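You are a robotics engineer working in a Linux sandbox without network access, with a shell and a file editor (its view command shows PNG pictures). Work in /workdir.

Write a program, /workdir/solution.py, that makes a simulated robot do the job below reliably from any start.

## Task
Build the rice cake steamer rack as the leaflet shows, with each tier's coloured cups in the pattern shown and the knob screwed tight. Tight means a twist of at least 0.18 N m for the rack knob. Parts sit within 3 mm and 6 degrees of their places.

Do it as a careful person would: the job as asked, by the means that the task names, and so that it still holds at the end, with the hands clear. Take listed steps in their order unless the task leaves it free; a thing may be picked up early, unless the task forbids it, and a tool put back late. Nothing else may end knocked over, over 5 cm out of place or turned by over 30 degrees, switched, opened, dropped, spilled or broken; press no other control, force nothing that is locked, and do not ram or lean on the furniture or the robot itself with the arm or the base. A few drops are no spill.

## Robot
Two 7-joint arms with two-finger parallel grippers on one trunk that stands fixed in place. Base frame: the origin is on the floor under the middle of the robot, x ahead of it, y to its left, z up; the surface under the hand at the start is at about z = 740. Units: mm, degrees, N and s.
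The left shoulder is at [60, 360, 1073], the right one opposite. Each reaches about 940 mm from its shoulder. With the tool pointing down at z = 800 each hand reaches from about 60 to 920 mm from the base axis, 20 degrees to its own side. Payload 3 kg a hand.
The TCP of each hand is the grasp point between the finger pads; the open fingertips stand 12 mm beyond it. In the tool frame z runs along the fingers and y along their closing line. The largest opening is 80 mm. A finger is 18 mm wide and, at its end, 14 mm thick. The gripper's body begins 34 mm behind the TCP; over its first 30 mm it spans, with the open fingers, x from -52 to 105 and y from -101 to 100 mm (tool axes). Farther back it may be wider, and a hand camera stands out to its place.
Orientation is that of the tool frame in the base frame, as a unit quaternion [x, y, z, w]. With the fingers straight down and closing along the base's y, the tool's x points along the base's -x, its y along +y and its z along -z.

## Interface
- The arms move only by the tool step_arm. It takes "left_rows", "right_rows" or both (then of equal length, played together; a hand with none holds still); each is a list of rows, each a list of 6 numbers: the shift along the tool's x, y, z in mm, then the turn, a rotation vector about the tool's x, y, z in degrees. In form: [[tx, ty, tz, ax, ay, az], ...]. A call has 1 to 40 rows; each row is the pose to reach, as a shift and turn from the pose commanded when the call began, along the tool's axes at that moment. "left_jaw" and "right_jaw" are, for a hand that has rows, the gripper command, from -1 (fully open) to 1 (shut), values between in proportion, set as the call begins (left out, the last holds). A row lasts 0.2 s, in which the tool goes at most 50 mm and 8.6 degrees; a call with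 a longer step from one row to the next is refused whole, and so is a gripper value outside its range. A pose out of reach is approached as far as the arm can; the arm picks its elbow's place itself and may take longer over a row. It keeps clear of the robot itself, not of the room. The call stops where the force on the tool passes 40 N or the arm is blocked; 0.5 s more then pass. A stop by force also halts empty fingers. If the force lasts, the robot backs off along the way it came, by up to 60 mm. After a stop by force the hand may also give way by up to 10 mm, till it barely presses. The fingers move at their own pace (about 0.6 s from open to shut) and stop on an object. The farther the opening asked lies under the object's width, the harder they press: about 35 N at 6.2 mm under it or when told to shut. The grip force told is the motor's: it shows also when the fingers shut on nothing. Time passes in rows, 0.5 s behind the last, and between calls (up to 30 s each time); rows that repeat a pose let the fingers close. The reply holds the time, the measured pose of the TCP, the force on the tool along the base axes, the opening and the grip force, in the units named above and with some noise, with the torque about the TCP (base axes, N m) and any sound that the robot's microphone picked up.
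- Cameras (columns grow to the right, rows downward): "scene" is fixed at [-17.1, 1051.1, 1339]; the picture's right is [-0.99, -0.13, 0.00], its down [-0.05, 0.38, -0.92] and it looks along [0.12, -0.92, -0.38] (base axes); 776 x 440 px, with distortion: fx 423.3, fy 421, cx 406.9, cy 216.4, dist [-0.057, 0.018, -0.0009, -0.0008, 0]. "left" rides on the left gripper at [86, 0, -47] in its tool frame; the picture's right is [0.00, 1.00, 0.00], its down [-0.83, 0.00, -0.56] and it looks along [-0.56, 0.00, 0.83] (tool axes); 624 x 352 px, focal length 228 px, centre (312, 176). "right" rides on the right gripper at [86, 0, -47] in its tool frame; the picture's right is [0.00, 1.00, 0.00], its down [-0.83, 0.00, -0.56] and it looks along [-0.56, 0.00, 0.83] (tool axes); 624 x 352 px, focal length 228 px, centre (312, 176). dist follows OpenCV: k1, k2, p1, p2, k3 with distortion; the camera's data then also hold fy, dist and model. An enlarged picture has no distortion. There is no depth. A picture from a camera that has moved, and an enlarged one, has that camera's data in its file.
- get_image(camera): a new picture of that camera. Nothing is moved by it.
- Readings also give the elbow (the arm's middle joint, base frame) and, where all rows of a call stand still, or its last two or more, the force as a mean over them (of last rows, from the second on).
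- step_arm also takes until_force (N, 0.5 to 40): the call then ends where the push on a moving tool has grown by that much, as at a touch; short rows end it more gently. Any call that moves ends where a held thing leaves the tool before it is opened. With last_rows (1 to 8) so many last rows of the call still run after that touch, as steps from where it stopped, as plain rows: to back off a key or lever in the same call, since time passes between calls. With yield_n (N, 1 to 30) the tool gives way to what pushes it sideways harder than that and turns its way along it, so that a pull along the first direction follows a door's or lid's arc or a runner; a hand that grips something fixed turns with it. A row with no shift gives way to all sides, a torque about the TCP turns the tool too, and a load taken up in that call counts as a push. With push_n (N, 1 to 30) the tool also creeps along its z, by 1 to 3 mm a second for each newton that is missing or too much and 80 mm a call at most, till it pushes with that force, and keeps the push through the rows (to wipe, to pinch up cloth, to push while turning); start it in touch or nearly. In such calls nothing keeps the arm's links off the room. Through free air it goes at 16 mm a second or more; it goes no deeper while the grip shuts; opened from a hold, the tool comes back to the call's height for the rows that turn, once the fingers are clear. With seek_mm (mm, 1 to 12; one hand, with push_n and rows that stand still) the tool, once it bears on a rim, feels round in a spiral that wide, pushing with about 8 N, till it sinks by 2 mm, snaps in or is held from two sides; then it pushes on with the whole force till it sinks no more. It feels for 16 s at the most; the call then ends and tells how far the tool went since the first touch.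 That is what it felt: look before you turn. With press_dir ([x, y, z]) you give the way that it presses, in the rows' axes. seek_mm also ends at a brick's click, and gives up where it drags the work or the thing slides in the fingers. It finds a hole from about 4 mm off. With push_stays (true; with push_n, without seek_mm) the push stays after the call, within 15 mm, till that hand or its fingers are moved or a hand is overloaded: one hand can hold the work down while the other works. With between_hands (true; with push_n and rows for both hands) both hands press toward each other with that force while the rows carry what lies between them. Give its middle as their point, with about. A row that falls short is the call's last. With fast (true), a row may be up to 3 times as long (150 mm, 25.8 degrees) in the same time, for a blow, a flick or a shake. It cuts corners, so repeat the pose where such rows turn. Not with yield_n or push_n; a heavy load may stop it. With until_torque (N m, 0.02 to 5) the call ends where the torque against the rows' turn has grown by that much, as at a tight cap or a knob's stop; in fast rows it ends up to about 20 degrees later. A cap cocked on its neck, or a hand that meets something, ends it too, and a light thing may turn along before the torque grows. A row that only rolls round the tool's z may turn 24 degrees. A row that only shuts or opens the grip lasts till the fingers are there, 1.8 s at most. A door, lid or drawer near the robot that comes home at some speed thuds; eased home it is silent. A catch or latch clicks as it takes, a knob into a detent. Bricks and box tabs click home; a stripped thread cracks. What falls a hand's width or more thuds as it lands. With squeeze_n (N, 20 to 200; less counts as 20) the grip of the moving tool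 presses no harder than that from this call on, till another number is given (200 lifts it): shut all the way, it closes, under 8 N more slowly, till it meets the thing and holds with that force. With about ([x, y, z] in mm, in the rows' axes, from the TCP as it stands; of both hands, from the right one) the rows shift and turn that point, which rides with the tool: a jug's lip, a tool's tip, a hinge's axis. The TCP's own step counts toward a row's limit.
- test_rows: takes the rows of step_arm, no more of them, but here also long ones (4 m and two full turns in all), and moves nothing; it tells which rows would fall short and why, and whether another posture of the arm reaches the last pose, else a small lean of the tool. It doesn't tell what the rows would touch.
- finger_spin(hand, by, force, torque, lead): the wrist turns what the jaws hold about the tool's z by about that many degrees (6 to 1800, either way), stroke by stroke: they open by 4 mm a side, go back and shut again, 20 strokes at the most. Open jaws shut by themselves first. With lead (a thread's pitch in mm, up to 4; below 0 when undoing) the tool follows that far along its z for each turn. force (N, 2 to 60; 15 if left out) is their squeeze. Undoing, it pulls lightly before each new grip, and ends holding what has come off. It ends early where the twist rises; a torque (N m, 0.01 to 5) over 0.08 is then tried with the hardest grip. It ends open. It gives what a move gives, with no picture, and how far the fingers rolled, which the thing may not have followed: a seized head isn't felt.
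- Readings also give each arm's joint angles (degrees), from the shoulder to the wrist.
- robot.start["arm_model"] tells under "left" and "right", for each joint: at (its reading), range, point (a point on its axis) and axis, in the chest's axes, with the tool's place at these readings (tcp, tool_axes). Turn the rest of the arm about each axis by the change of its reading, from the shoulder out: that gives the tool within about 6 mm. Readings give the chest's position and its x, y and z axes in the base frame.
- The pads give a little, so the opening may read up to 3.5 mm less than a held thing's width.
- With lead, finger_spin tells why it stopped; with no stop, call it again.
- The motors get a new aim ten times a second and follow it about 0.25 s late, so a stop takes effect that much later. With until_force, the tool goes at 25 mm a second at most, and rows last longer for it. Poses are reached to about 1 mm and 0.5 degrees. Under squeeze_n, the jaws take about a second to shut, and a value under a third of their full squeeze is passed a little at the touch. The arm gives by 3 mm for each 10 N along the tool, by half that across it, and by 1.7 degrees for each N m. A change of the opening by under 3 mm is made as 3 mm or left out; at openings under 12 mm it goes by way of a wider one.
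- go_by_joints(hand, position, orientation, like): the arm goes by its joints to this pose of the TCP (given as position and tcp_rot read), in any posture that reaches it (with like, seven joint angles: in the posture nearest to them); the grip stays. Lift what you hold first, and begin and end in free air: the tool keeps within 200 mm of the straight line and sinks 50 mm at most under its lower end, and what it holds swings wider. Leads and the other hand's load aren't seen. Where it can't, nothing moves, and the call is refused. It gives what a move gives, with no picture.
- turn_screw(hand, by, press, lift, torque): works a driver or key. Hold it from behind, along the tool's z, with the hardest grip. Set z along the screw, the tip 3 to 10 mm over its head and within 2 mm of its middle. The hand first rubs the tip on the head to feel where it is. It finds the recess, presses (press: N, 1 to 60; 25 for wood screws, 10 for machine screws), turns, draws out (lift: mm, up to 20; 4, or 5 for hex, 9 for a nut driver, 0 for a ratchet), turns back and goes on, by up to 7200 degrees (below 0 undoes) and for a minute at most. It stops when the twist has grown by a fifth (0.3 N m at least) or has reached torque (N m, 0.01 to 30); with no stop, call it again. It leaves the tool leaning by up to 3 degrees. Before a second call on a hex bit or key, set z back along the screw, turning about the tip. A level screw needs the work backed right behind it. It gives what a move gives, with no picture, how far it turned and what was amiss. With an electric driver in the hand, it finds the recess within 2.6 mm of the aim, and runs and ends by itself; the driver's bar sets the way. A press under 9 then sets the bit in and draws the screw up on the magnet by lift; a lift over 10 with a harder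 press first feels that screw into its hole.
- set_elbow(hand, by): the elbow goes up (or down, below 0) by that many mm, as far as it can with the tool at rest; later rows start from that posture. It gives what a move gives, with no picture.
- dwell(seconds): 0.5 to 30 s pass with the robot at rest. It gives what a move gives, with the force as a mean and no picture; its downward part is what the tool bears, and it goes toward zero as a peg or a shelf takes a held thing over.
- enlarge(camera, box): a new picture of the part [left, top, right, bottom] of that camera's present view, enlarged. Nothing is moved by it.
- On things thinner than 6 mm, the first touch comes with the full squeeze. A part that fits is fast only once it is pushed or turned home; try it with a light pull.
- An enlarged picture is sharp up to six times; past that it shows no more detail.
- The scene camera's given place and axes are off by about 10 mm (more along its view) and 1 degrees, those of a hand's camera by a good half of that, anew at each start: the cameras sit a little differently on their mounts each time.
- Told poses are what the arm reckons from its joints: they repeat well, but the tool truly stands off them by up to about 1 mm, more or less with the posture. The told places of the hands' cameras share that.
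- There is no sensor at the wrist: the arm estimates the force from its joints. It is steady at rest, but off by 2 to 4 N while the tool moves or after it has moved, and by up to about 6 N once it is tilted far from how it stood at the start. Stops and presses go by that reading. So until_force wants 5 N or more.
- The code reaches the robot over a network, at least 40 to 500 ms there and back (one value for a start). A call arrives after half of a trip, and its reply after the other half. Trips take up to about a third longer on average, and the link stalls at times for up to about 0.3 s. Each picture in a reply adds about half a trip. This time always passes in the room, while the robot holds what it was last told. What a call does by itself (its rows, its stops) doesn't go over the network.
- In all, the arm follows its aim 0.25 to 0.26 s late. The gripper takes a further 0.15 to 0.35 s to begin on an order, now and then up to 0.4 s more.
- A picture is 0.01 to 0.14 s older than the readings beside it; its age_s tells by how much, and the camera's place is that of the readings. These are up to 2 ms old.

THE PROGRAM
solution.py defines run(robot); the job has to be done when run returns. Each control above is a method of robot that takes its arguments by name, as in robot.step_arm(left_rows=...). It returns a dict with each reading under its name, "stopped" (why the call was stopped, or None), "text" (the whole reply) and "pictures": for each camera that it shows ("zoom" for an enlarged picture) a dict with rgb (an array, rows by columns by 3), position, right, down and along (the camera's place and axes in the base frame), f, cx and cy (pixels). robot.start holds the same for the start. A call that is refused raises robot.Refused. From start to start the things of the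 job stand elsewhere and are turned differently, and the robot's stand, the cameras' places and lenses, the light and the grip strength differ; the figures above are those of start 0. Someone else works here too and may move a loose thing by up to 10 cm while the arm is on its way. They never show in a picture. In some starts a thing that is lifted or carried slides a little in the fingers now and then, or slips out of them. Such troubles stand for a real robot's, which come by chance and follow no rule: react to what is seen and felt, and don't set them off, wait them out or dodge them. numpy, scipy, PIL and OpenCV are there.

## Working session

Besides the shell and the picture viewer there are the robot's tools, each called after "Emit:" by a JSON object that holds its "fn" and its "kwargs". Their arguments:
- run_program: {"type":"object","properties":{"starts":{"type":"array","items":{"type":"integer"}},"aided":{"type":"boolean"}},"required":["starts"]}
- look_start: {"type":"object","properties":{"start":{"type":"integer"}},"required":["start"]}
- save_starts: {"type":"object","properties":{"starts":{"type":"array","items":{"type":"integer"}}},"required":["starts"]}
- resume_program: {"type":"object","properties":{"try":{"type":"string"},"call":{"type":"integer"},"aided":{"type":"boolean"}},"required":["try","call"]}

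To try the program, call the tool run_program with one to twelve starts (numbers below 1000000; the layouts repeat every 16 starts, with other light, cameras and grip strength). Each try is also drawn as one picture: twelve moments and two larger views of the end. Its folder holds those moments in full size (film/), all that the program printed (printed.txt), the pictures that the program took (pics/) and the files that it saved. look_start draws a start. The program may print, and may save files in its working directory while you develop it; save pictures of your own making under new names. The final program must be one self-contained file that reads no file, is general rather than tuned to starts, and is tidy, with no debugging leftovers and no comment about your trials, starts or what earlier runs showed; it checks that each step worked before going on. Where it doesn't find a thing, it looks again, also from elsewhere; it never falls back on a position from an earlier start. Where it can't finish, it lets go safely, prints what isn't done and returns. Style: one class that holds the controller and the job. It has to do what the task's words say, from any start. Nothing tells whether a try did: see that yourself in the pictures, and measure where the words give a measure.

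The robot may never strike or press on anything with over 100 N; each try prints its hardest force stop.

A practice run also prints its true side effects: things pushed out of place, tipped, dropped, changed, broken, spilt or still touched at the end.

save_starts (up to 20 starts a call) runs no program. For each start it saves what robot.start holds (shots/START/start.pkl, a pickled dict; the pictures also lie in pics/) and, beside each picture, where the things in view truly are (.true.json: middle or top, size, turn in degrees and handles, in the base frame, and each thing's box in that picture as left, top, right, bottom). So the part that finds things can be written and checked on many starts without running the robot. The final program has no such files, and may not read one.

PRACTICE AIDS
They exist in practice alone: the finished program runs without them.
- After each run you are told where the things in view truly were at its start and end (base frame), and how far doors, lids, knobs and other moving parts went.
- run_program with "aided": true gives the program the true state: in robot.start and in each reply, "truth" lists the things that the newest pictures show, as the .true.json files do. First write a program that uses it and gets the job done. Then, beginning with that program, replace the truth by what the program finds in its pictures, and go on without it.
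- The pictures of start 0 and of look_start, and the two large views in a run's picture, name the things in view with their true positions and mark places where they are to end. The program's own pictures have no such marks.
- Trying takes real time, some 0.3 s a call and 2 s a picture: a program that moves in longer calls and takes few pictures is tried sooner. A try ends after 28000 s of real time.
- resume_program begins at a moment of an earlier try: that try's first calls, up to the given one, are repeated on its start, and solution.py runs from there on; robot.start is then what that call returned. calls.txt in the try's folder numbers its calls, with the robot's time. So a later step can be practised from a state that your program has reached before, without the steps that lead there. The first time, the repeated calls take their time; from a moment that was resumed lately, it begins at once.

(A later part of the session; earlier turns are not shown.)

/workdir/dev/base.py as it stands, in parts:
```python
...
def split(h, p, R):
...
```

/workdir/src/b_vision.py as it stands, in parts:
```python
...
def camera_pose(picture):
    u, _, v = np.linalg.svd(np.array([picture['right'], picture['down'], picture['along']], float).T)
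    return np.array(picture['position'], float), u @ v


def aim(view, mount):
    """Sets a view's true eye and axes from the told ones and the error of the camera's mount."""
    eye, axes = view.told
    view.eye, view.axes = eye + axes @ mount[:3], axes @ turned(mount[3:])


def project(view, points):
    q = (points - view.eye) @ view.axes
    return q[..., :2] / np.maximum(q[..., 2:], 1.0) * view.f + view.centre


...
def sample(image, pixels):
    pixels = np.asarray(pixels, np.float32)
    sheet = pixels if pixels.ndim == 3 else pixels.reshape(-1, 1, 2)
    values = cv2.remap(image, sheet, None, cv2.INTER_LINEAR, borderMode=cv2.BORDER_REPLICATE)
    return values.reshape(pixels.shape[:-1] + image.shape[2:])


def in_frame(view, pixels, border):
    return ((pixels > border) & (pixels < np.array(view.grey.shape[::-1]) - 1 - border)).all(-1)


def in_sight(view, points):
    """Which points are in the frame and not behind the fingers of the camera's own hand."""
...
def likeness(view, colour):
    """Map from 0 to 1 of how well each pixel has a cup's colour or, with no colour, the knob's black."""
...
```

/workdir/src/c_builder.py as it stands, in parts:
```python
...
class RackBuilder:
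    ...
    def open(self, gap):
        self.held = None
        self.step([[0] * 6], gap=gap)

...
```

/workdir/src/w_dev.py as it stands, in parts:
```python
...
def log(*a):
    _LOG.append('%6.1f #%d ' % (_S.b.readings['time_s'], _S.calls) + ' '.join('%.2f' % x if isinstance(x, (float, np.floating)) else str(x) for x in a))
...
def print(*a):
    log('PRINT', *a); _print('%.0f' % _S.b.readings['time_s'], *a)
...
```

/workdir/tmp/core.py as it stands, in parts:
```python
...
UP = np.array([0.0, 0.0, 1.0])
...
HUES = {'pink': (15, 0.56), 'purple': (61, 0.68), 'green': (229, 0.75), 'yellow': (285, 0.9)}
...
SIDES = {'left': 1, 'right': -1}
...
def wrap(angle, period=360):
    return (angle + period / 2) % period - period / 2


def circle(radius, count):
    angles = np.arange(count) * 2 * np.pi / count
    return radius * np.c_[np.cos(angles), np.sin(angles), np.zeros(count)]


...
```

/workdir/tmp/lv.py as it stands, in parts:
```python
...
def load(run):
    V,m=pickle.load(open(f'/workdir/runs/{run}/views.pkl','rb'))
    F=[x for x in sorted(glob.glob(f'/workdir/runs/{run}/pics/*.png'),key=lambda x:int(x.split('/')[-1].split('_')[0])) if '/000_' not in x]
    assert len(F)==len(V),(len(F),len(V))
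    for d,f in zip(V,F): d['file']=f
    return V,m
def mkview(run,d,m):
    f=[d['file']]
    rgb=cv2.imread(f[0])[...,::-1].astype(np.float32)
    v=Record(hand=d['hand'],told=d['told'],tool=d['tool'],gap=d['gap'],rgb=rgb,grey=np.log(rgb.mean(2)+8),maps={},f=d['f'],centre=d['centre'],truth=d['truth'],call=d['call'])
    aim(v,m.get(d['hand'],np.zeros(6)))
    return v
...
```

View /workdir/tmp/m.png

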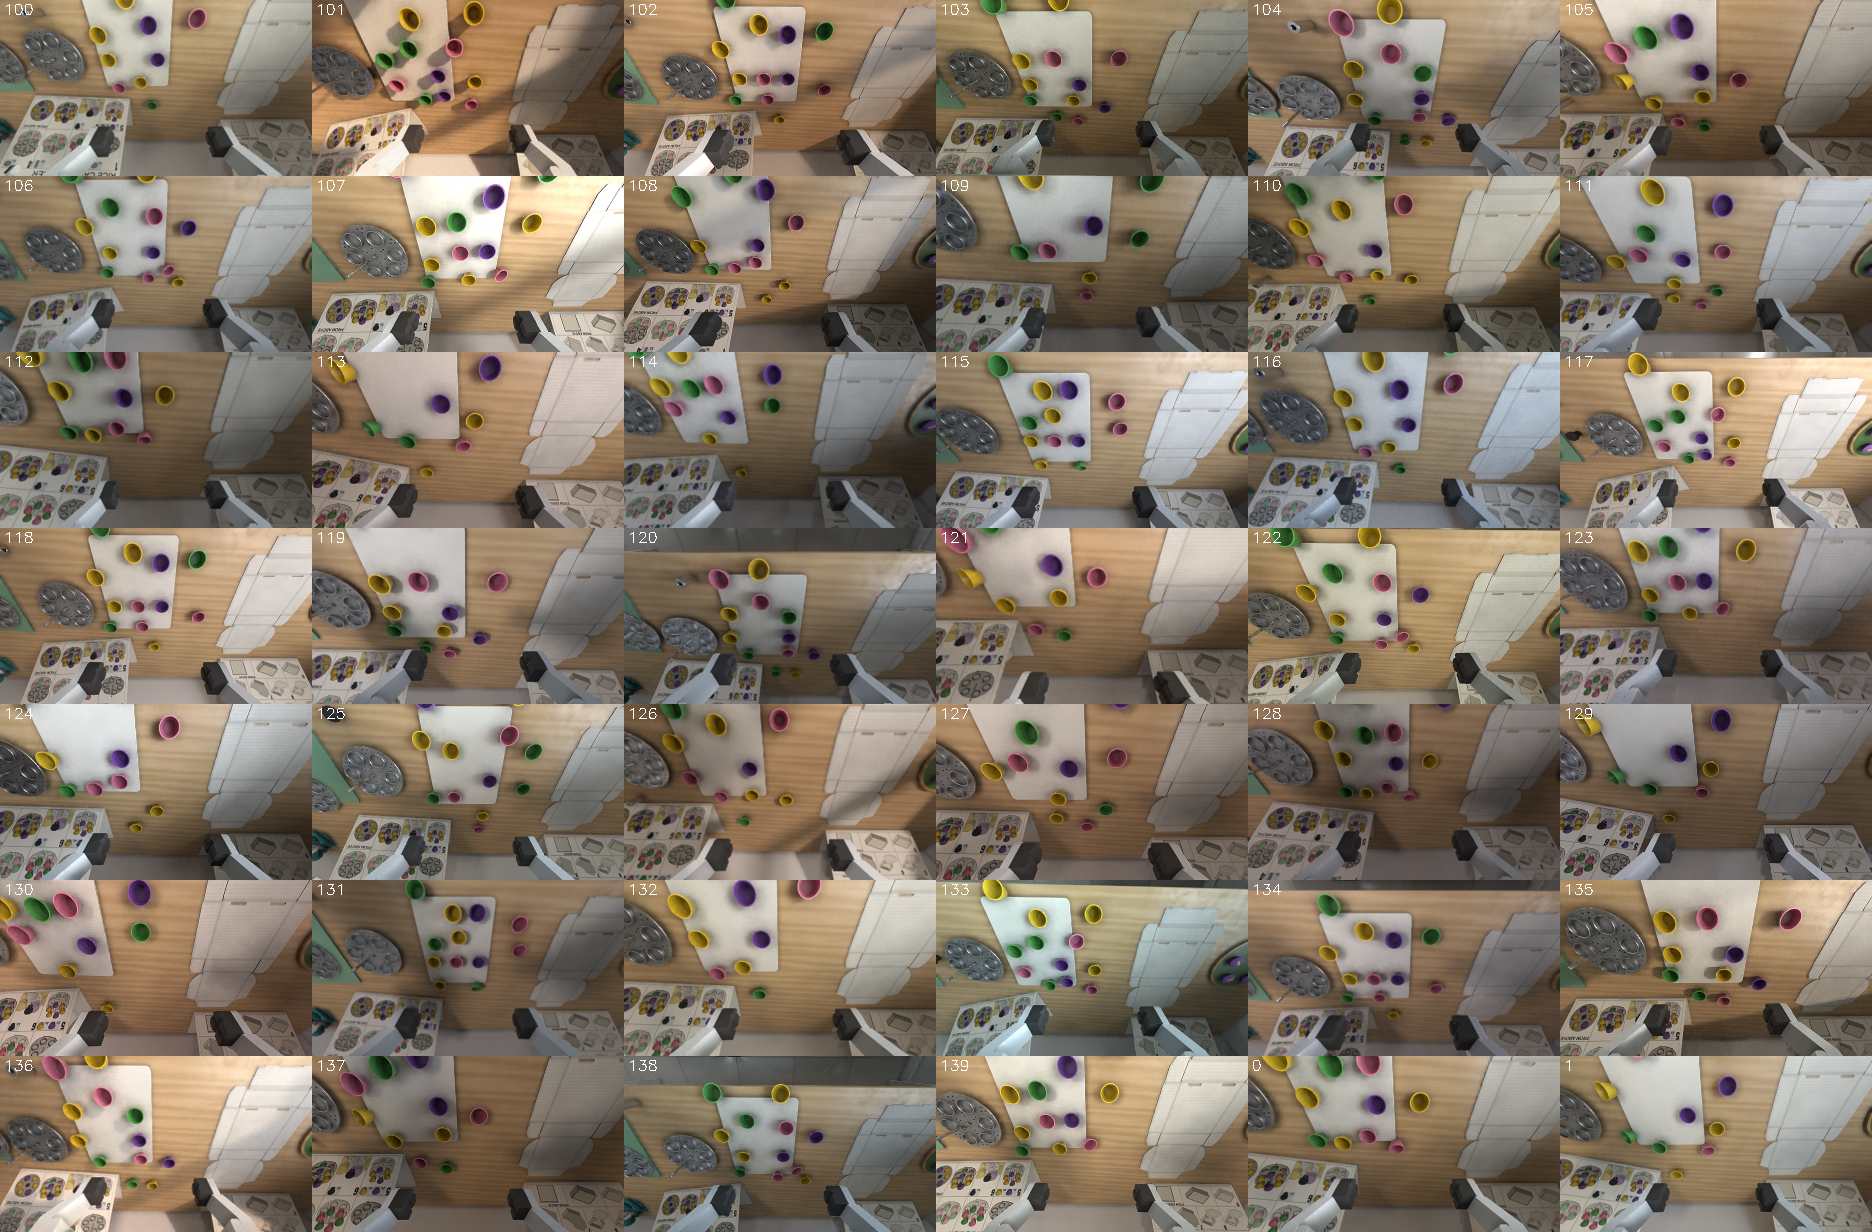

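```bash
cd /workdir/tmp && cat > c2.py <<'E'
from lv import *
import json
rows=[]
def hs(c):
    red,blue=c[0]-c[1],c[2]-c[1]
    return np.degrees(np.arctan2(blue,red))%360,np.hypot(red,blue)/(c.mean()+8)
res={}
for s in list(range(16))+list(range(100,140)):
    st=pickle.load(open(f'../shots/{s}/start.pkl','rb')); p=st['pictures']['left']
    T=json.load(open(f'../shots/{s}/pics/000_left.true.json'))['things']
    rgb=np.asarray(p['rgb'],np.float32)
    v=Record(told=camera_pose(p),tool=(np.array(st['left_position']),Rotation.from_quat(st['left_tcp_rot']).as_matrix()),gap=80,rgb=rgb,grey=np.log(rgb.mean(2)+8),f=p['f'],centre=np.array([p['cx'],p['cy']])-.5); aim(v,np.zeros(6))
    sm=cv2.GaussianBlur(rgb,(0,0),1.5).reshape(-1,3); sm=sm[(sm.max(1)<245)&(sm.min(1)>25)]
    L=np.log(sm); ch=L-L.mean(1,keepdims=True); w=ch[:,0]-ch[:,2]
    wood=np.median(ch[(w>np.percentile(w,60))&(w<np.percentile(w,90))],0)
    lo=np.median(ch[(w>np.percentile(w,5))&(w<np.percentile(w,25))],0)
    refs={'none':np.zeros(3),'wood':wood,'pale':lo,'grey':np.median(ch,0),'mean':ch.mean(0)}
    B=[t for t in T if 'rack base' in t['name']]
    if B:
        P=np.r_[B[0]['centre'][:2],755]+np.vstack([circle(r,30) for r in (20,40,60,80)]); ok=in_sight(v,P)
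        if ok.sum()>30:
            c=np.log(sample(rgb,project(v,P[ok]))+1); refs['steel']=np.median(c-c.mean(1,keepdims=True),0)
    cups=[]
    for t in T:
        if 'cake cup' in t['name'] and 'box' in t and t['tilt']==0:
            q=project(v,np.array(t['centre'])+5*UP+circle(9,12))
            if in_frame(v,q,8).all() and in_sight(v,np.array([t['centre']])).all():
                b=t['box']; cx,cy=(b[0]+b[2])//2,(b[1]+b[3])//2; r=max((b[2]-b[0])//4,2)
                cups.append((t['name'].split()[0],np.median(rgb[max(cy-r,0):cy+r+1,cx-r:cx+r+1].reshape(-1,3),0)))
    res[s]=refs,cups
for name in ('none','wood','pale','grey','mean','steel'):
    m=np.mean([r[name] for r,c in res.values() if name in r],0); sd=np.std([r[name] for r,c in res.values() if name in r],0)
    print(name,np.round(m,3).tolist(),np.round(sd,3).tolist())
    for col in HUES:
        X=np.array([hs(c*np.exp(m-r[name])) for r,cs in res.values() if name in r for k,c in cs if k==col])
        X[:,0]=wrap(X[:,0]-HUES[col][0])+HUES[col][0]
        print('   %-7s n%d hue %s sat %s'%(col,len(X),np.percentile(X[:,0],[1,10,50,90,99]).round(0),np.percentile(X[:,1],[1,10,50,90,99]).round(2).tolist()))
E
python c2.py
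```

```text
none [0.0, 0.0, 0.0] [0.0, 0.0, 0.0]
   pink    n126 hue [ 6.  9. 14. 20. 24.] sat [0.52, 0.59, 0.66, 0.77, 0.92]
   purple  n93 hue [48. 56. 61. 67. 72.] sat [0.51, 0.63, 0.71, 0.79, 0.85]
   green   n106 hue [222. 224. 228. 232. 236.] sat [0.67, 0.87, 0.96, 1.05, 1.2]
   yellow  n171 hue [279. 285. 290. 295. 301.] sat [0.78, 0.86, 0.95, 1.04, 1.07]
wood [0.2280000001192093, 0.03200000151991844, -0.25999999046325684] [0.041999999433755875, 0.010999999940395355, 0.0430000014603138]
   pink    n126 hue [ 8. 11. 14. 16. 19.] sat [0.57, 0.61, 0.65, 0.73, 0.82]
   purple  n93 hue [54. 59. 61. 63. 65.] sat [0.5, 0.63, 0.71, 0.78, 0.88]
   green   n106 hue [225. 226. 228. 230. 233.] sat [0.66, 0.86, 0.95, 1.05, 1.21]
   yellow  n171 hue [285. 287. 289. 293. 295.] sat [0.78, 0.87, 0.95, 1.03, 1.06]
pale [0.026000000536441803, 0.004999999888241291, -0.03099999949336052] [0.03799999877810478, 0.009999999776482582, 0.03700000047683716]
   pink    n126 hue [ 9. 11. 14. 17. 18.] sat [0.57, 0.61, 0.66, 0.73, 0.83]
   purple  n93 hue [53. 59. 61. 63. 64.] sat [0.5, 0.62, 0.7, 0.77, 0.87]
   green   n106 hue [226. 226. 228. 230. 233.] sat [0.66, 0.86, 0.95, 1.05, 1.22]
   yellow  n171 hue [285. 287. 289. 293. 294.] sat [0.77, 0.87, 0.95, 1.03, 1.06]
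grey [0.0860000029206276, 0.010999999940395355, -0.09300000220537186] [0.04600000008940697, 0.010999999940395355, 0.04800000041723251]
   pink    n126 hue [ 8. 11. 14. 19. 22.] sat [0.58, 0.61, 0.65, 0.73, 0.84]
   purple  n93 hue [55. 58. 61. 65. 67.] sat [0.49, 0.62, 0.71, 0.78, 0.87]
   green   n106 hue [224. 226. 228. 231. 233.] sat [0.67, 0.86, 0.95, 1.05, 1.21]
   yellow  n171 hue [284. 286. 289. 293. 296.] sat [0.78, 0.87, 0.95, 1.03, 1.06]
mean [0.125, 0.017000000923871994, -0.1420000046491623] [0.04100000113248825, 0.012000000104308128, 0.041999999433755875]
   pink    n126 hue [ 9. 12. 14. 17. 19.] sat [0.57, 0.61, 0.66, 0.73, 0.82]
   purple  n93 hue [55. 59. 61. 63. 65.] sat [0.5, 0.63, 0.71, 0.78, 0.88]
   green   n106 hue [226. 226. 228. 230. 233.] sat [0.66, 0.86, 0.95, 1.05, 1.22]
   yellow  n171 hue [285. 287. 289. 293. 294.] sat [0.78, 0.87, 0.95, 1.03, 1.06]
steel [0.01600000075995922, 0.0010000000474974513, -0.01600000075995922] [0.03500000014901161, 0.010999999940395355, 0.035999998450279236]
   pink    n115 hue [ 8. 11. 14. 17. 20.] sat [0.56, 0.6, 0.66, 0.74, 0.88]
   purple  n82 hue [52. 58. 61. 63. 66.] sat [0.51, 0.63, 0.72, 0.78, 0.85]
   green   n96 hue [224. 226. 228. 231. 234.] sat [0.66, 0.86, 0.95, 1.05, 1.23]
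   yellow  n153 hue [285. 287. 289. 293. 297.] sat [0.78, 0.87, 0.96, 1.03, 1.06]
```

```bash
cd /workdir/tmp && cat > c3.py <<'E'
from lv import *
V,m=load('012_start37')
def gain(hand):
    out=[]
    for d in [d for d in V[8:16] if d['hand']==hand]:
        v=mkview('',d,m); P=np.array([579.8,30,755])+np.vstack([circle(r,30) for r in (20,40,60,80)]); ok=in_sight(v,P)
        c=np.log(sample(v.rgb,project(v,P[ok]))+1); out.append(np.median(c-c.mean(1,keepdims=True),0))
    print(hand,np.round(out,3).tolist())
    return np.exp(-np.mean(out,0)).astype(np.float32)
G={h:gain(h) for h in SIDES}
rows=[]
for call,col in ((369,'purple'),(317,'yellow'),(359,'purple'),(115,'green')):
    d=[d for d in V if d['call']==call][0]; v=mkview('',d,m); a=likeness(v,col); r0=v.rgb.copy()
    v.rgb=v.rgb*G[v.hand]; v.maps={}; b=likeness(v,col)
    rows.append(np.hstack([x[:,100:520] for x in (r0,np.dstack([a*255]*3),np.clip(v.rgb,0,255),np.dstack([b*255]*3))]))
cv2.imwrite('m.png',np.vstack(rows)[...,::-1])
E
python c3.py
```

```text
left [[0.10100000351667404, 0.0, -0.10000000149011612], [0.09700000286102295, 0.003000000026077032, -0.10000000149011612], [0.12700000405311584, 0.0010000000474974513, -0.12700000405311584], [0.05900000035762787, -0.004000000189989805, -0.0560000017285347]]
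right [[0.11500000208616257, 0.007000000216066837, -0.11699999868869781], [0.07199999690055847, 0.010999999940395355, -0.08399999886751175], [0.14399999380111694, 0.006000000052154064, -0.1459999978542328], [0.12099999934434891, 0.004000000189989805, -0.12600000202655792]][ WARN:0@0.587] global loadsave.cpp:1063 imwrite_ Unsupported depth image for selected encoder is fallbacked to CV_8U.
```

View /workdir/tmp/m.png

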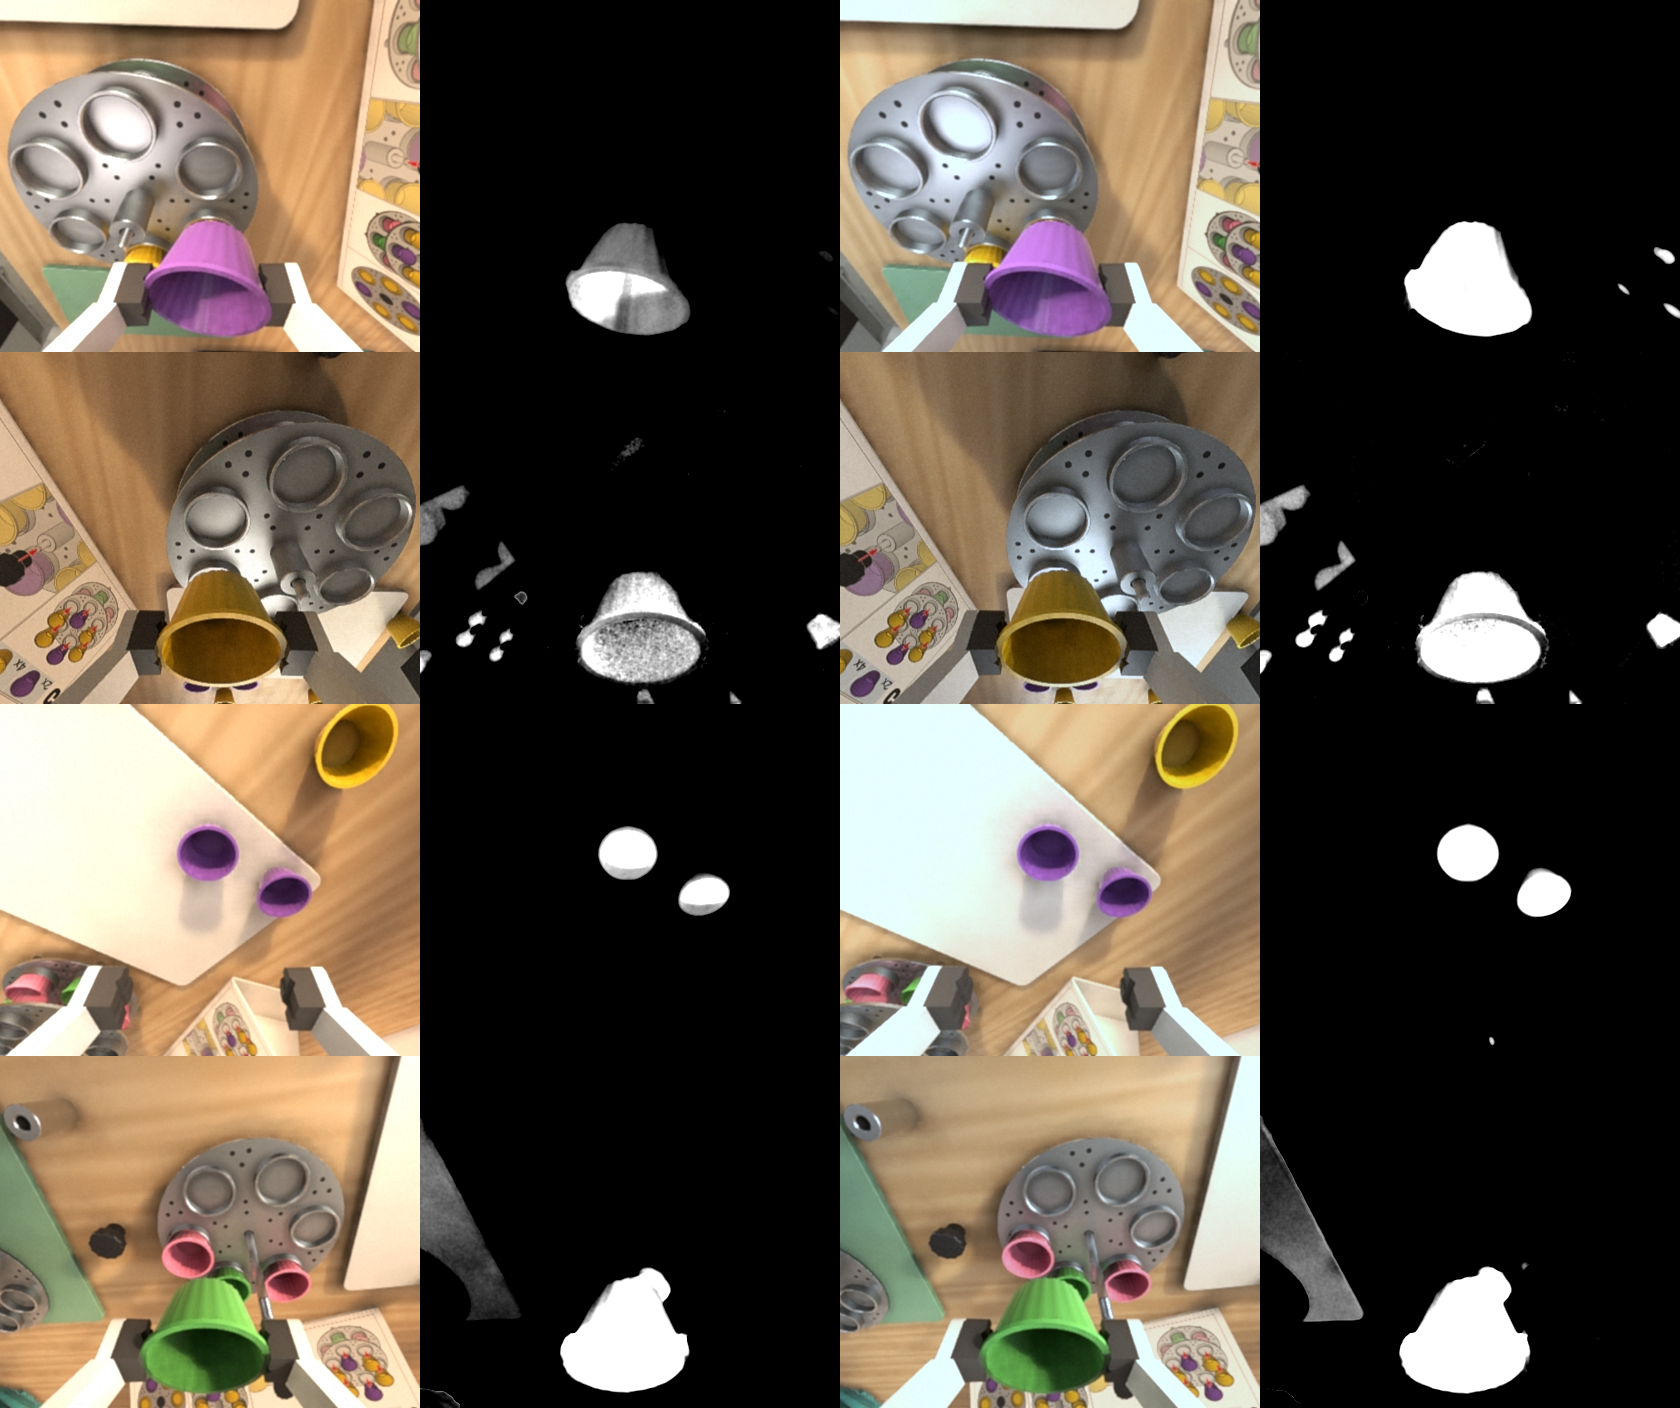

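```bash
cd /workdir && grep -h "joints \[\|PRINT\|PLAN" runs/012_start32/dev.txt | sed 's/np.float64//; s/tilt.*q0/q0/' | cut -c1-150 | sed -n 1,75p; grep "joint 1" runs/012_start32/dev.txt | cut -c1-420 | head -4
```

```text
  55.3 #35 PLAN 1 ('right', 'green cup [687.6  19.6 761.5] q0.89', 'pitch 0', 64, (4.5))
 106.7 #57   ring True [1.6 0.3 2.1] [2.6, 1.5, 2.9] joints [ 20.  35.  -5. 113.   7.  38.  -3.]
 109.9 #60 PLAN 1 ('right', 'pink cup [491.2 206.2 761.8] q0.89', 'pitch 0', 64, (2.0))
 140.8 #80   ring True [-0.9 -0.8  3.3] [1.7, 0.8, 0.1] joints [ 12.  28.   1. 126.  -7.  33. -44.]
 143.9 #83 PLAN 1 ('left', 'pink cup [672.2 173.3 761.8] q0.85', 'pitch 0', 64, (4.5))
 176.7 #102   ring True [-0.1 -0.3  0.6] [-1.5, -1.9, 0.3] joints [ 32.  64.  16.  62. -21.  61. -67.]
 180.0 #105 PLAN 1 ('left', 'green cup [497.2 126.1 761.8] q0.86', 'pitch 0', 64, (2.3))
 208.2 #122   ring True [0.1 0.4 0.4] [-1.2, -1.1, 0.1] joints [  32.   58.   25.   78.  -28.   50. -113.]
 211.4 #125 PLAN 1 ('left', 'green cup [404.4 122.5 761.6] q0.88', 'pitch 0', 64, (2.0))
 243.0 #147   ring True [ 0.1 -0.4  0.1] [-1.2, -3.1, 0.9] joints [ 32.  51.  13.  84. -14.  53.  -6.]
 246.2 #150 PLAN 1 ('left', 'pink cup [714.4 255.1 758.6] q0.89', 'pitch -8', 64, (6.8))
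 278.4 #172   ring True [-0.3 -0.1  1.2] [0.0, -0.7, -1.3] joints [38. 46. 11. 94. -9. 43. 25.]
 286.1 #179 PRINT Setback: a cup is not in its place
 315.4 #200 PLAN 6 ('right', 'pink cup [ 513.4 -140.6  774. ] q0.96', 'pitch -25', 57, (15.1))
 331.0 #204 PRINT Setback: there is no room to grip the cup
 360.3 #226 PLAN 1 ('left', ' spacer [ 405.2 -232.2  764.4] q0.90', 'pitch 0', 44, (0.0))
 371.9 #228 PLAN 1 ('left', ' spacer [ 405.2 -232.2  764.4] q0.90', 'pitch 0', 44, (0.0))
 409.7 #254 PRINT Setback: a cup is not in its place
 439.5 #275 PLAN 6 ('right', 'pink cup [ 513.5 -140.5  773.5] q0.96', 'pitch -25', 57, (15.2))
 448.8 #279 PRINT Setback: there is no room to grip the cup
 477.8 #301 PLAN 6 None
 477.8 #301 PRINT Setback: there is no way to take the cup
 513.6 #322 PLAN 6 ('right', 'pink cup [ 513.6 -140.6  773.3] q0.96', 'pitch -25', 57, (15.1))
 527.3 #328 PRINT Setback: the hand met something on its way to the cup
 557.9 #350 PLAN 6 None
 557.9 #350 PRINT Setback: there is no way to take the cup
 594.6 #371 PLAN 6 None
 594.6 #371 PRINT Setback: there is no way to take the cup
 630.6 #392 PLAN 6 None
 630.6 #392 PRINT Setback: there is no way to take the cup
 665.4 #413 PLAN 6 ('right', 'pink cup [ 513.5 -140.5  773. ] q0.96', 'pitch -25', 57, (15.4))
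 675.5 #417 PRINT Setback: there is no room to grip the cup
 704.9 #439 PLAN 6 None
 704.9 #439 PRINT Setback: there is no way to take the cup
 739.4 #460 PLAN 6 ('right', 'pink cup [ 513.6 -141.1  773.4] q0.95', 'pitch -25', 57, (15.1))
 772.0 #474 PLAN 6 None
 772.0 #474 PRINT Setback: there is no way to take the cup
 801.4 #495 PLAN 1 ('left', 'pink cup [452.6 143.9 761.6] q0.82', 'pitch 0', 64, (6.3))
 835.6 #515   ring True [-0.1  0.2  0.5] [-2.0, -0.4, -0.8] joints [51. 46. -3. 95.  3. 41. 20.]
 843.7 #522 PLAN 1 ('right', ' tier [ 598.4 -442.7  766.1] tilt0.1 q-1.00', 'pitch 0', 46, (2.5))
 890.5 #553 PLAN 1 ('right', 'yellow cup [484.3  17.6 761.7] q0.84', 'pitch 0', 64, (2.6))
 914.1 #568   ring True [0.2 1.  0.8] [0.0, 1.2, 0.4] joints [ 130.  -73. -103.  112.  -78.   72.   25.]
 916.8 #571 PLAN 1 ('right', 'yellow cup [563.5  46.3 761. ] q0.80', 'pitch 0', 64, (2.6))
 937.3 #584   ring True [ 0.3  0.2 -0.3] [0.9, 1.5, 0.3] joints [ 120.  -72. -100.  124.  -81.   76.   -2.]
 940.0 #587 PLAN 1 ('right', 'purple cup [580.  209.7 761.5] q0.77', 'pitch -8', 64, (3.4))
 942.8 #588 PRINT Setback: the right arm fell short
 971.6 #609 PLAN 1 ('left', 'purple cup [579.9 209.6 761.4] q0.79', 'pitch 0', 64, (2.6))
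 994.2 #621   ring True [-0.2  0.2 -0.5] [-2.9, -0.6, -0.2] joints [ 33.  54.  12.  71. -13.  56. -41.]
 996.7 #624 PLAN 1 ('left', 'purple cup [413.  338.3 753.8] q0.66', 'pitch 0', 64, (2.7))
1026.9 #643   ring True [ 0.5 -0.1 -0.2] [-2.0, -1.8, -1.3] joints [ 40.  49.  14.  81. -12.  52.  30.]
1029.6 #646 PLAN 1 ('left', 'yellow cup [697.2  92.7 762.2] q0.82', 'pitch 0', 64, (2.6))
1053.7 #662   ring True [0.4 0.  0.5] [-2.3, -1.0, 0.1] joints [ 26.  43.  19.  93. -17.  47. -15.]
1056.1 #665 PLAN 1 ('left', 'yellow cup [576.  319.7 754.6] q0.82', 'pitch 0', 64, (5.7))
1079.2 #678   ring True [ 0.5 -0.3  0.2] [-2.0, -0.3, -0.7] joints [ 25.  43.  26.  96. -25.  47. -36.]
1088.5 #685 PLAN 1 ('left', ' knob [ 366.5 -406.8  752.9] q0.94', 'pitch -16', 56, (3.0))
1346.7 #826 PRINT The rack is built.
 940.0 #588    reply right [611.0, 71.1, 896.0] [0.2, 1.4, 0.4] 64.50 ['right hand out of reach, approached as far as the arm can: row 8 (row 8: joint 1 at its end (1 is at the shoulder); short by 19.0 mm and 1.0 degrees)'] 
```

```bash
cd /workdir && grep -n "NIP\|press\|roll\|shut knob" runs/012_start37/dev.txt | cut -c1-170 | sed -n '17,100p' | awk 'NR<12 || NR>42'; grep -h "elbow" dev/*.py tmp/*.py 2>/dev/null | head -5
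```

```text
515: 889.0 #498   shut knob [579.1, 29.1, 875.3] 34.30 24.80
516: 890.4 #499   press 20 [579.2, 29.1, 875.3] [-9.1, -6.4, 20.3] Mz 0.11
517: 895.5 #500   roll 240.00 twist -120.32 [-4.8, -4.2, 19.6] Mz 0.05
518: 897.6 #501   press 0 [579.4, 29.0, 873.7] [0.0, -0.3, -0.3] Mz 0.00
519: 903.2 #503   roll -240.36 twist 120.19 [0.5, -0.2, -0.3] Mz 0.06
520: 906.2 #505   shut knob [579.2, 29.2, 875.3] 34.20 25.40
521: 907.6 #506   press 20 [579.2, 29.3, 875.3] [-7.8, -7.1, 19.9] Mz -0.10
523: 910.0 #507   roll 240.00 twist 78.96 [-1.2, -0.1, -0.9] Mz 0.07
524: 911.3 #508   press 27 [580.1, 29.6, 874.1] [-9.9, -8.6, 25.8] Mz 0.06
525: 935.9 #524   NIP False [0.06, 0.03, 0.01, 0.2, 0.14, 0.1, 0.04, 0.05, 0.08, 0.14, 0.11, 0.19, 0.24, 0.22, 0.23, 0.16, 0.17]
526: 937.3 #525   press 0 [580.1, 29.7, 873.0] [1.7, 0.8, 1.6] Mz 0.16
```

```bash
cd /workdir && sed -n '521,523p;526,562p' runs/012_start37/dev.txt | cut -c1-300; grep -rh "set_elbow" runs/00[2-4]*/solution.py runs/00[5-9]*/solution.py runs/01[01]*/solution.py | sort | uniq | head -5;  python - <<'E'
import pickle
st=pickle.load(open('shots/5/start.pkl','rb'))
for h in ('left','right'):
    print(h,[(j['at'],j['range']) for j in st['arm_model'][h]['joints']] if 'joints' in st['arm_model'][h] else st['arm_model'][h])
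E
```

```text
 907.6 #506   press 20 [579.2, 29.3, 875.3] [-7.8, -7.1, 19.9] Mz -0.10
 907.6 #507    reply right [579.4, 29.1, 874.9] [-1.2, -0.1, -0.9] 34.20 ['stopped in row 5 (right hand): the torque grew by the amount asked; the commanded pose is now the measured one'] stopped in row 5 (right hand): the torque grew by the amount
 910.0 #507   roll 240.00 twist 78.96 [-1.2, -0.1, -0.9] Mz 0.07
 937.3 #525   press 0 [580.1, 29.7, 873.0] [1.7, 0.8, 1.6] Mz 0.16
 940.4 #527   roll -72.83 twist 120.16 [0.0, 0.4, -1.0] Mz -0.02
 948.0 #533   shut knob [579.7, 29.2, 876.2] 34.40 25.20
 949.3 #534   press 20 [579.8, 29.2, 876.1] [-8.1, -6.3, 19.8] Mz 0.05
 954.5 #535   roll 240.00 twist -119.84 [-2.9, -2.4, 18.2] Mz 0.00
 955.9 #536   press 0 [580.2, 29.2, 874.8] [2.9, 1.9, 0.3] Mz 0.02
 960.4 #538   roll -239.85 twist 120.23 [-0.3, -0.4, -1.5] Mz 0.07
 965.4 #542   shut knob [579.4, 29.0, 875.5] 34.60 25.10
 966.8 #543   press 20 [579.4, 29.0, 875.5] [-8.6, -7.2, 20.4] Mz 0.06
 972.4 #544   roll 240.00 twist -119.85 [-3.6, -4.5, 19.1] Mz 0.01
 973.7 #545   press 0 [579.7, 29.1, 874.4] [0.2, -1.4, -0.6] Mz 0.01
 978.3 #547   roll -239.78 twist 119.91 [1.0, 1.9, -1.7] Mz 0.22
 981.9 #550   shut knob [579.3, 29.1, 876.1] 34.30 24.90
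 983.2 #551   press 20 [579.3, 29.1, 876.1] [-7.7, -6.1, 21.3] Mz -0.08
 990.7 #552   roll 240.00 twist -119.72 [-5.7, -3.2, 20.1] Mz -0.01
 992.1 #553   press 0 [579.9, 29.1, 874.6] [1.3, 1.5, -0.3] Mz -0.03
 996.5 #555   roll -239.87 twist 119.81 [0.2, 0.6, -0.5] Mz 0.01
 998.4 #556   shut knob [579.3, 28.9, 875.2] 34.30 24.80
 999.8 #557   press 20 [579.3, 28.9, 875.2] [-7.6, -5.7, 20.2] Mz 0.05
1004.9 #558   roll 240.00 twist -120.33 [-6.7, -5.2, 21.1] Mz 0.16
1007.0 #559   press 0 [579.3, 29.0, 874.0] [0.5, -0.6, -1.8] Mz 0.17
1012.2 #561   roll -240.17 twist 120.28 [-0.2, 0.6, -0.8] Mz 0.06
1020.1 #567   shut knob [579.6, 29.2, 875.3] 34.30 25.10
1021.4 #568   press 20 [579.6, 29.3, 875.3] [-7.0, -6.2, 20.2] Mz 0.15
1021.4 #569    reply right [580.7, 28.8, 873.4] [-1.4, 0.3, -1.9] 34.30 ['stopped in row 18 (right hand): the torque grew by the amount asked; the commanded pose is now the measured one'] stopped in row 18 (right hand): the torque grew by the amoun
1026.0 #569   roll 240.00 twist -76.15 [-1.4, 0.3, -1.9] Mz 0.38
1027.3 #570   press 27 [580.8, 29.2, 872.8] [-11.6, -8.0, 27.1] Mz 0.18
1046.0 #582   NIP True [0.18, 0.28, 0.29, 0.39, 0.48, 0.42, 0.41, 0.25, 0.31, 0.35, 0.4, 0.52, 0.71]
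1047.4 #583   press 0 [580.8, 29.0, 866.4] [-1.6, -4.1, 1.3] Mz 0.22
1053.6 #587   track True 140 [578.5  29.7 755. ] -88.64 -88.86 err[ 0.5 -0.3  0. ] T.tilt0 T.yaw31
1057.0 #589   track True 140 [578.7  29.8 755. ] -88.61 -88.86 err[ 0.7 -0.2  0. ] T.tilt0 T.yaw31
1057.0 #589     fit 2 (4, 3, 5) yellow cup [579.7 -35.4 825.2] tilt0.5 q0.86 err[ 0.7 -0.4 -0.8] T.tilt0 T.yaw54
1057.0 #589   sits True yellow 0 off [-0.5 -1.2  0.2]
1057.0 #589     fit 2 (4, 3, 5) yellow cup [635.5  -1.3 825.1] tilt1.1 q0.78 err[ 0.5 -0.3 -0.9] T.tilt0 T.yaw-4
1057.0 #589   sits True yellow 1 off [ 0.6 -0.5  0.1]
1057.0 #589     fit 2 (4, 3, 5) purple cup [635.4  62.9 825. ] tilt1.4 q0.53 err[ 1.4 -0.1 -1. ] T.tilt0 T.yaw132
1057.0 #589   sits True purple 2 off [ 2.1 -0.3 -0. ]
left {'at': [-14.67, -24.85, 2.25, 149.72, 1.16, 55.05, -13.36], 'range': [[-164.0, 164.0], [-99.0, 99.0], [-164.0, 164.0], [6.0, 174.0], [-164.0, 164.0], [-33.0, 179.0], [-209.0, 119.0]], 'point': [[60.0, 360.0, 0.0], [60.0, 360.0, 0.0], [-68.5, 326.4, 286.7], [4.7, 342.2, 321.4], [357.6, 423.8, 169.5], [357.6, 423.8, 169.5], [443.4, 444.0, 62.6]], 'axis': [[0.0, 0.0, -1.0], [-0.2532, 0.9674, 0.0], [0.4066, 0.1064, -0.9074], [-0.2185, 0.9757, 0.0165], [-0.7984, -0.1885, 0.5718], [-0.2298, 0.9732, -0.0001], [-0.0012, -0.0001, 1.0]], 'slides': [False, False, False, False, False, False, False], 'tcp': [443.5, 444.0, -37.4], 'tool_axes': [[-1.0, 0.0012, -0.0012], [0.0012, 1.0, 0.0002], [0.0012, 0.0001, -1.0]]}
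right {'at': [26.57, 19.97, 4.01, 89.36, -1.47, 70.7, 30.83], 'range': [[-164.0, 164.0], [-99.0, 99.0], [-164.0, 164.0], [6.0, 174.0], [-164.0, 164.0], [-33.0, 179.0], [-209.0, 119.0]], 'point': [[60.0, -360.0, 0.0], [60.0, -360.0, 0.0], [156.5, -311.7, 297.0], [223.1, -272.0, 268.9], [558.9, -74.2, 219.9], [558.9, -74.2, 219.9], [634.5, -29.1, 113.0]], 'axis': [[0.0, 0.0, 1.0], [-0.4472, 0.8944, 0.0], [0.3055, 0.1528, 0.9399], [-0.5049, 0.8629, 0.0239], [0.8107, 0.4835, -0.3302], [-0.5123, 0.8588, -0.0004], [0.0005, -0.0002, -1.0]], 'slides': [False, False, False, False, False, False, False], 'tcp': [634.6, -29.1, 13.0], 'tool_axes': [[-1.0, 0.0002, -0.0005], [0.0002, 1.0, -0.0002], [0.0005, -0.0002, -1.0]]}
```

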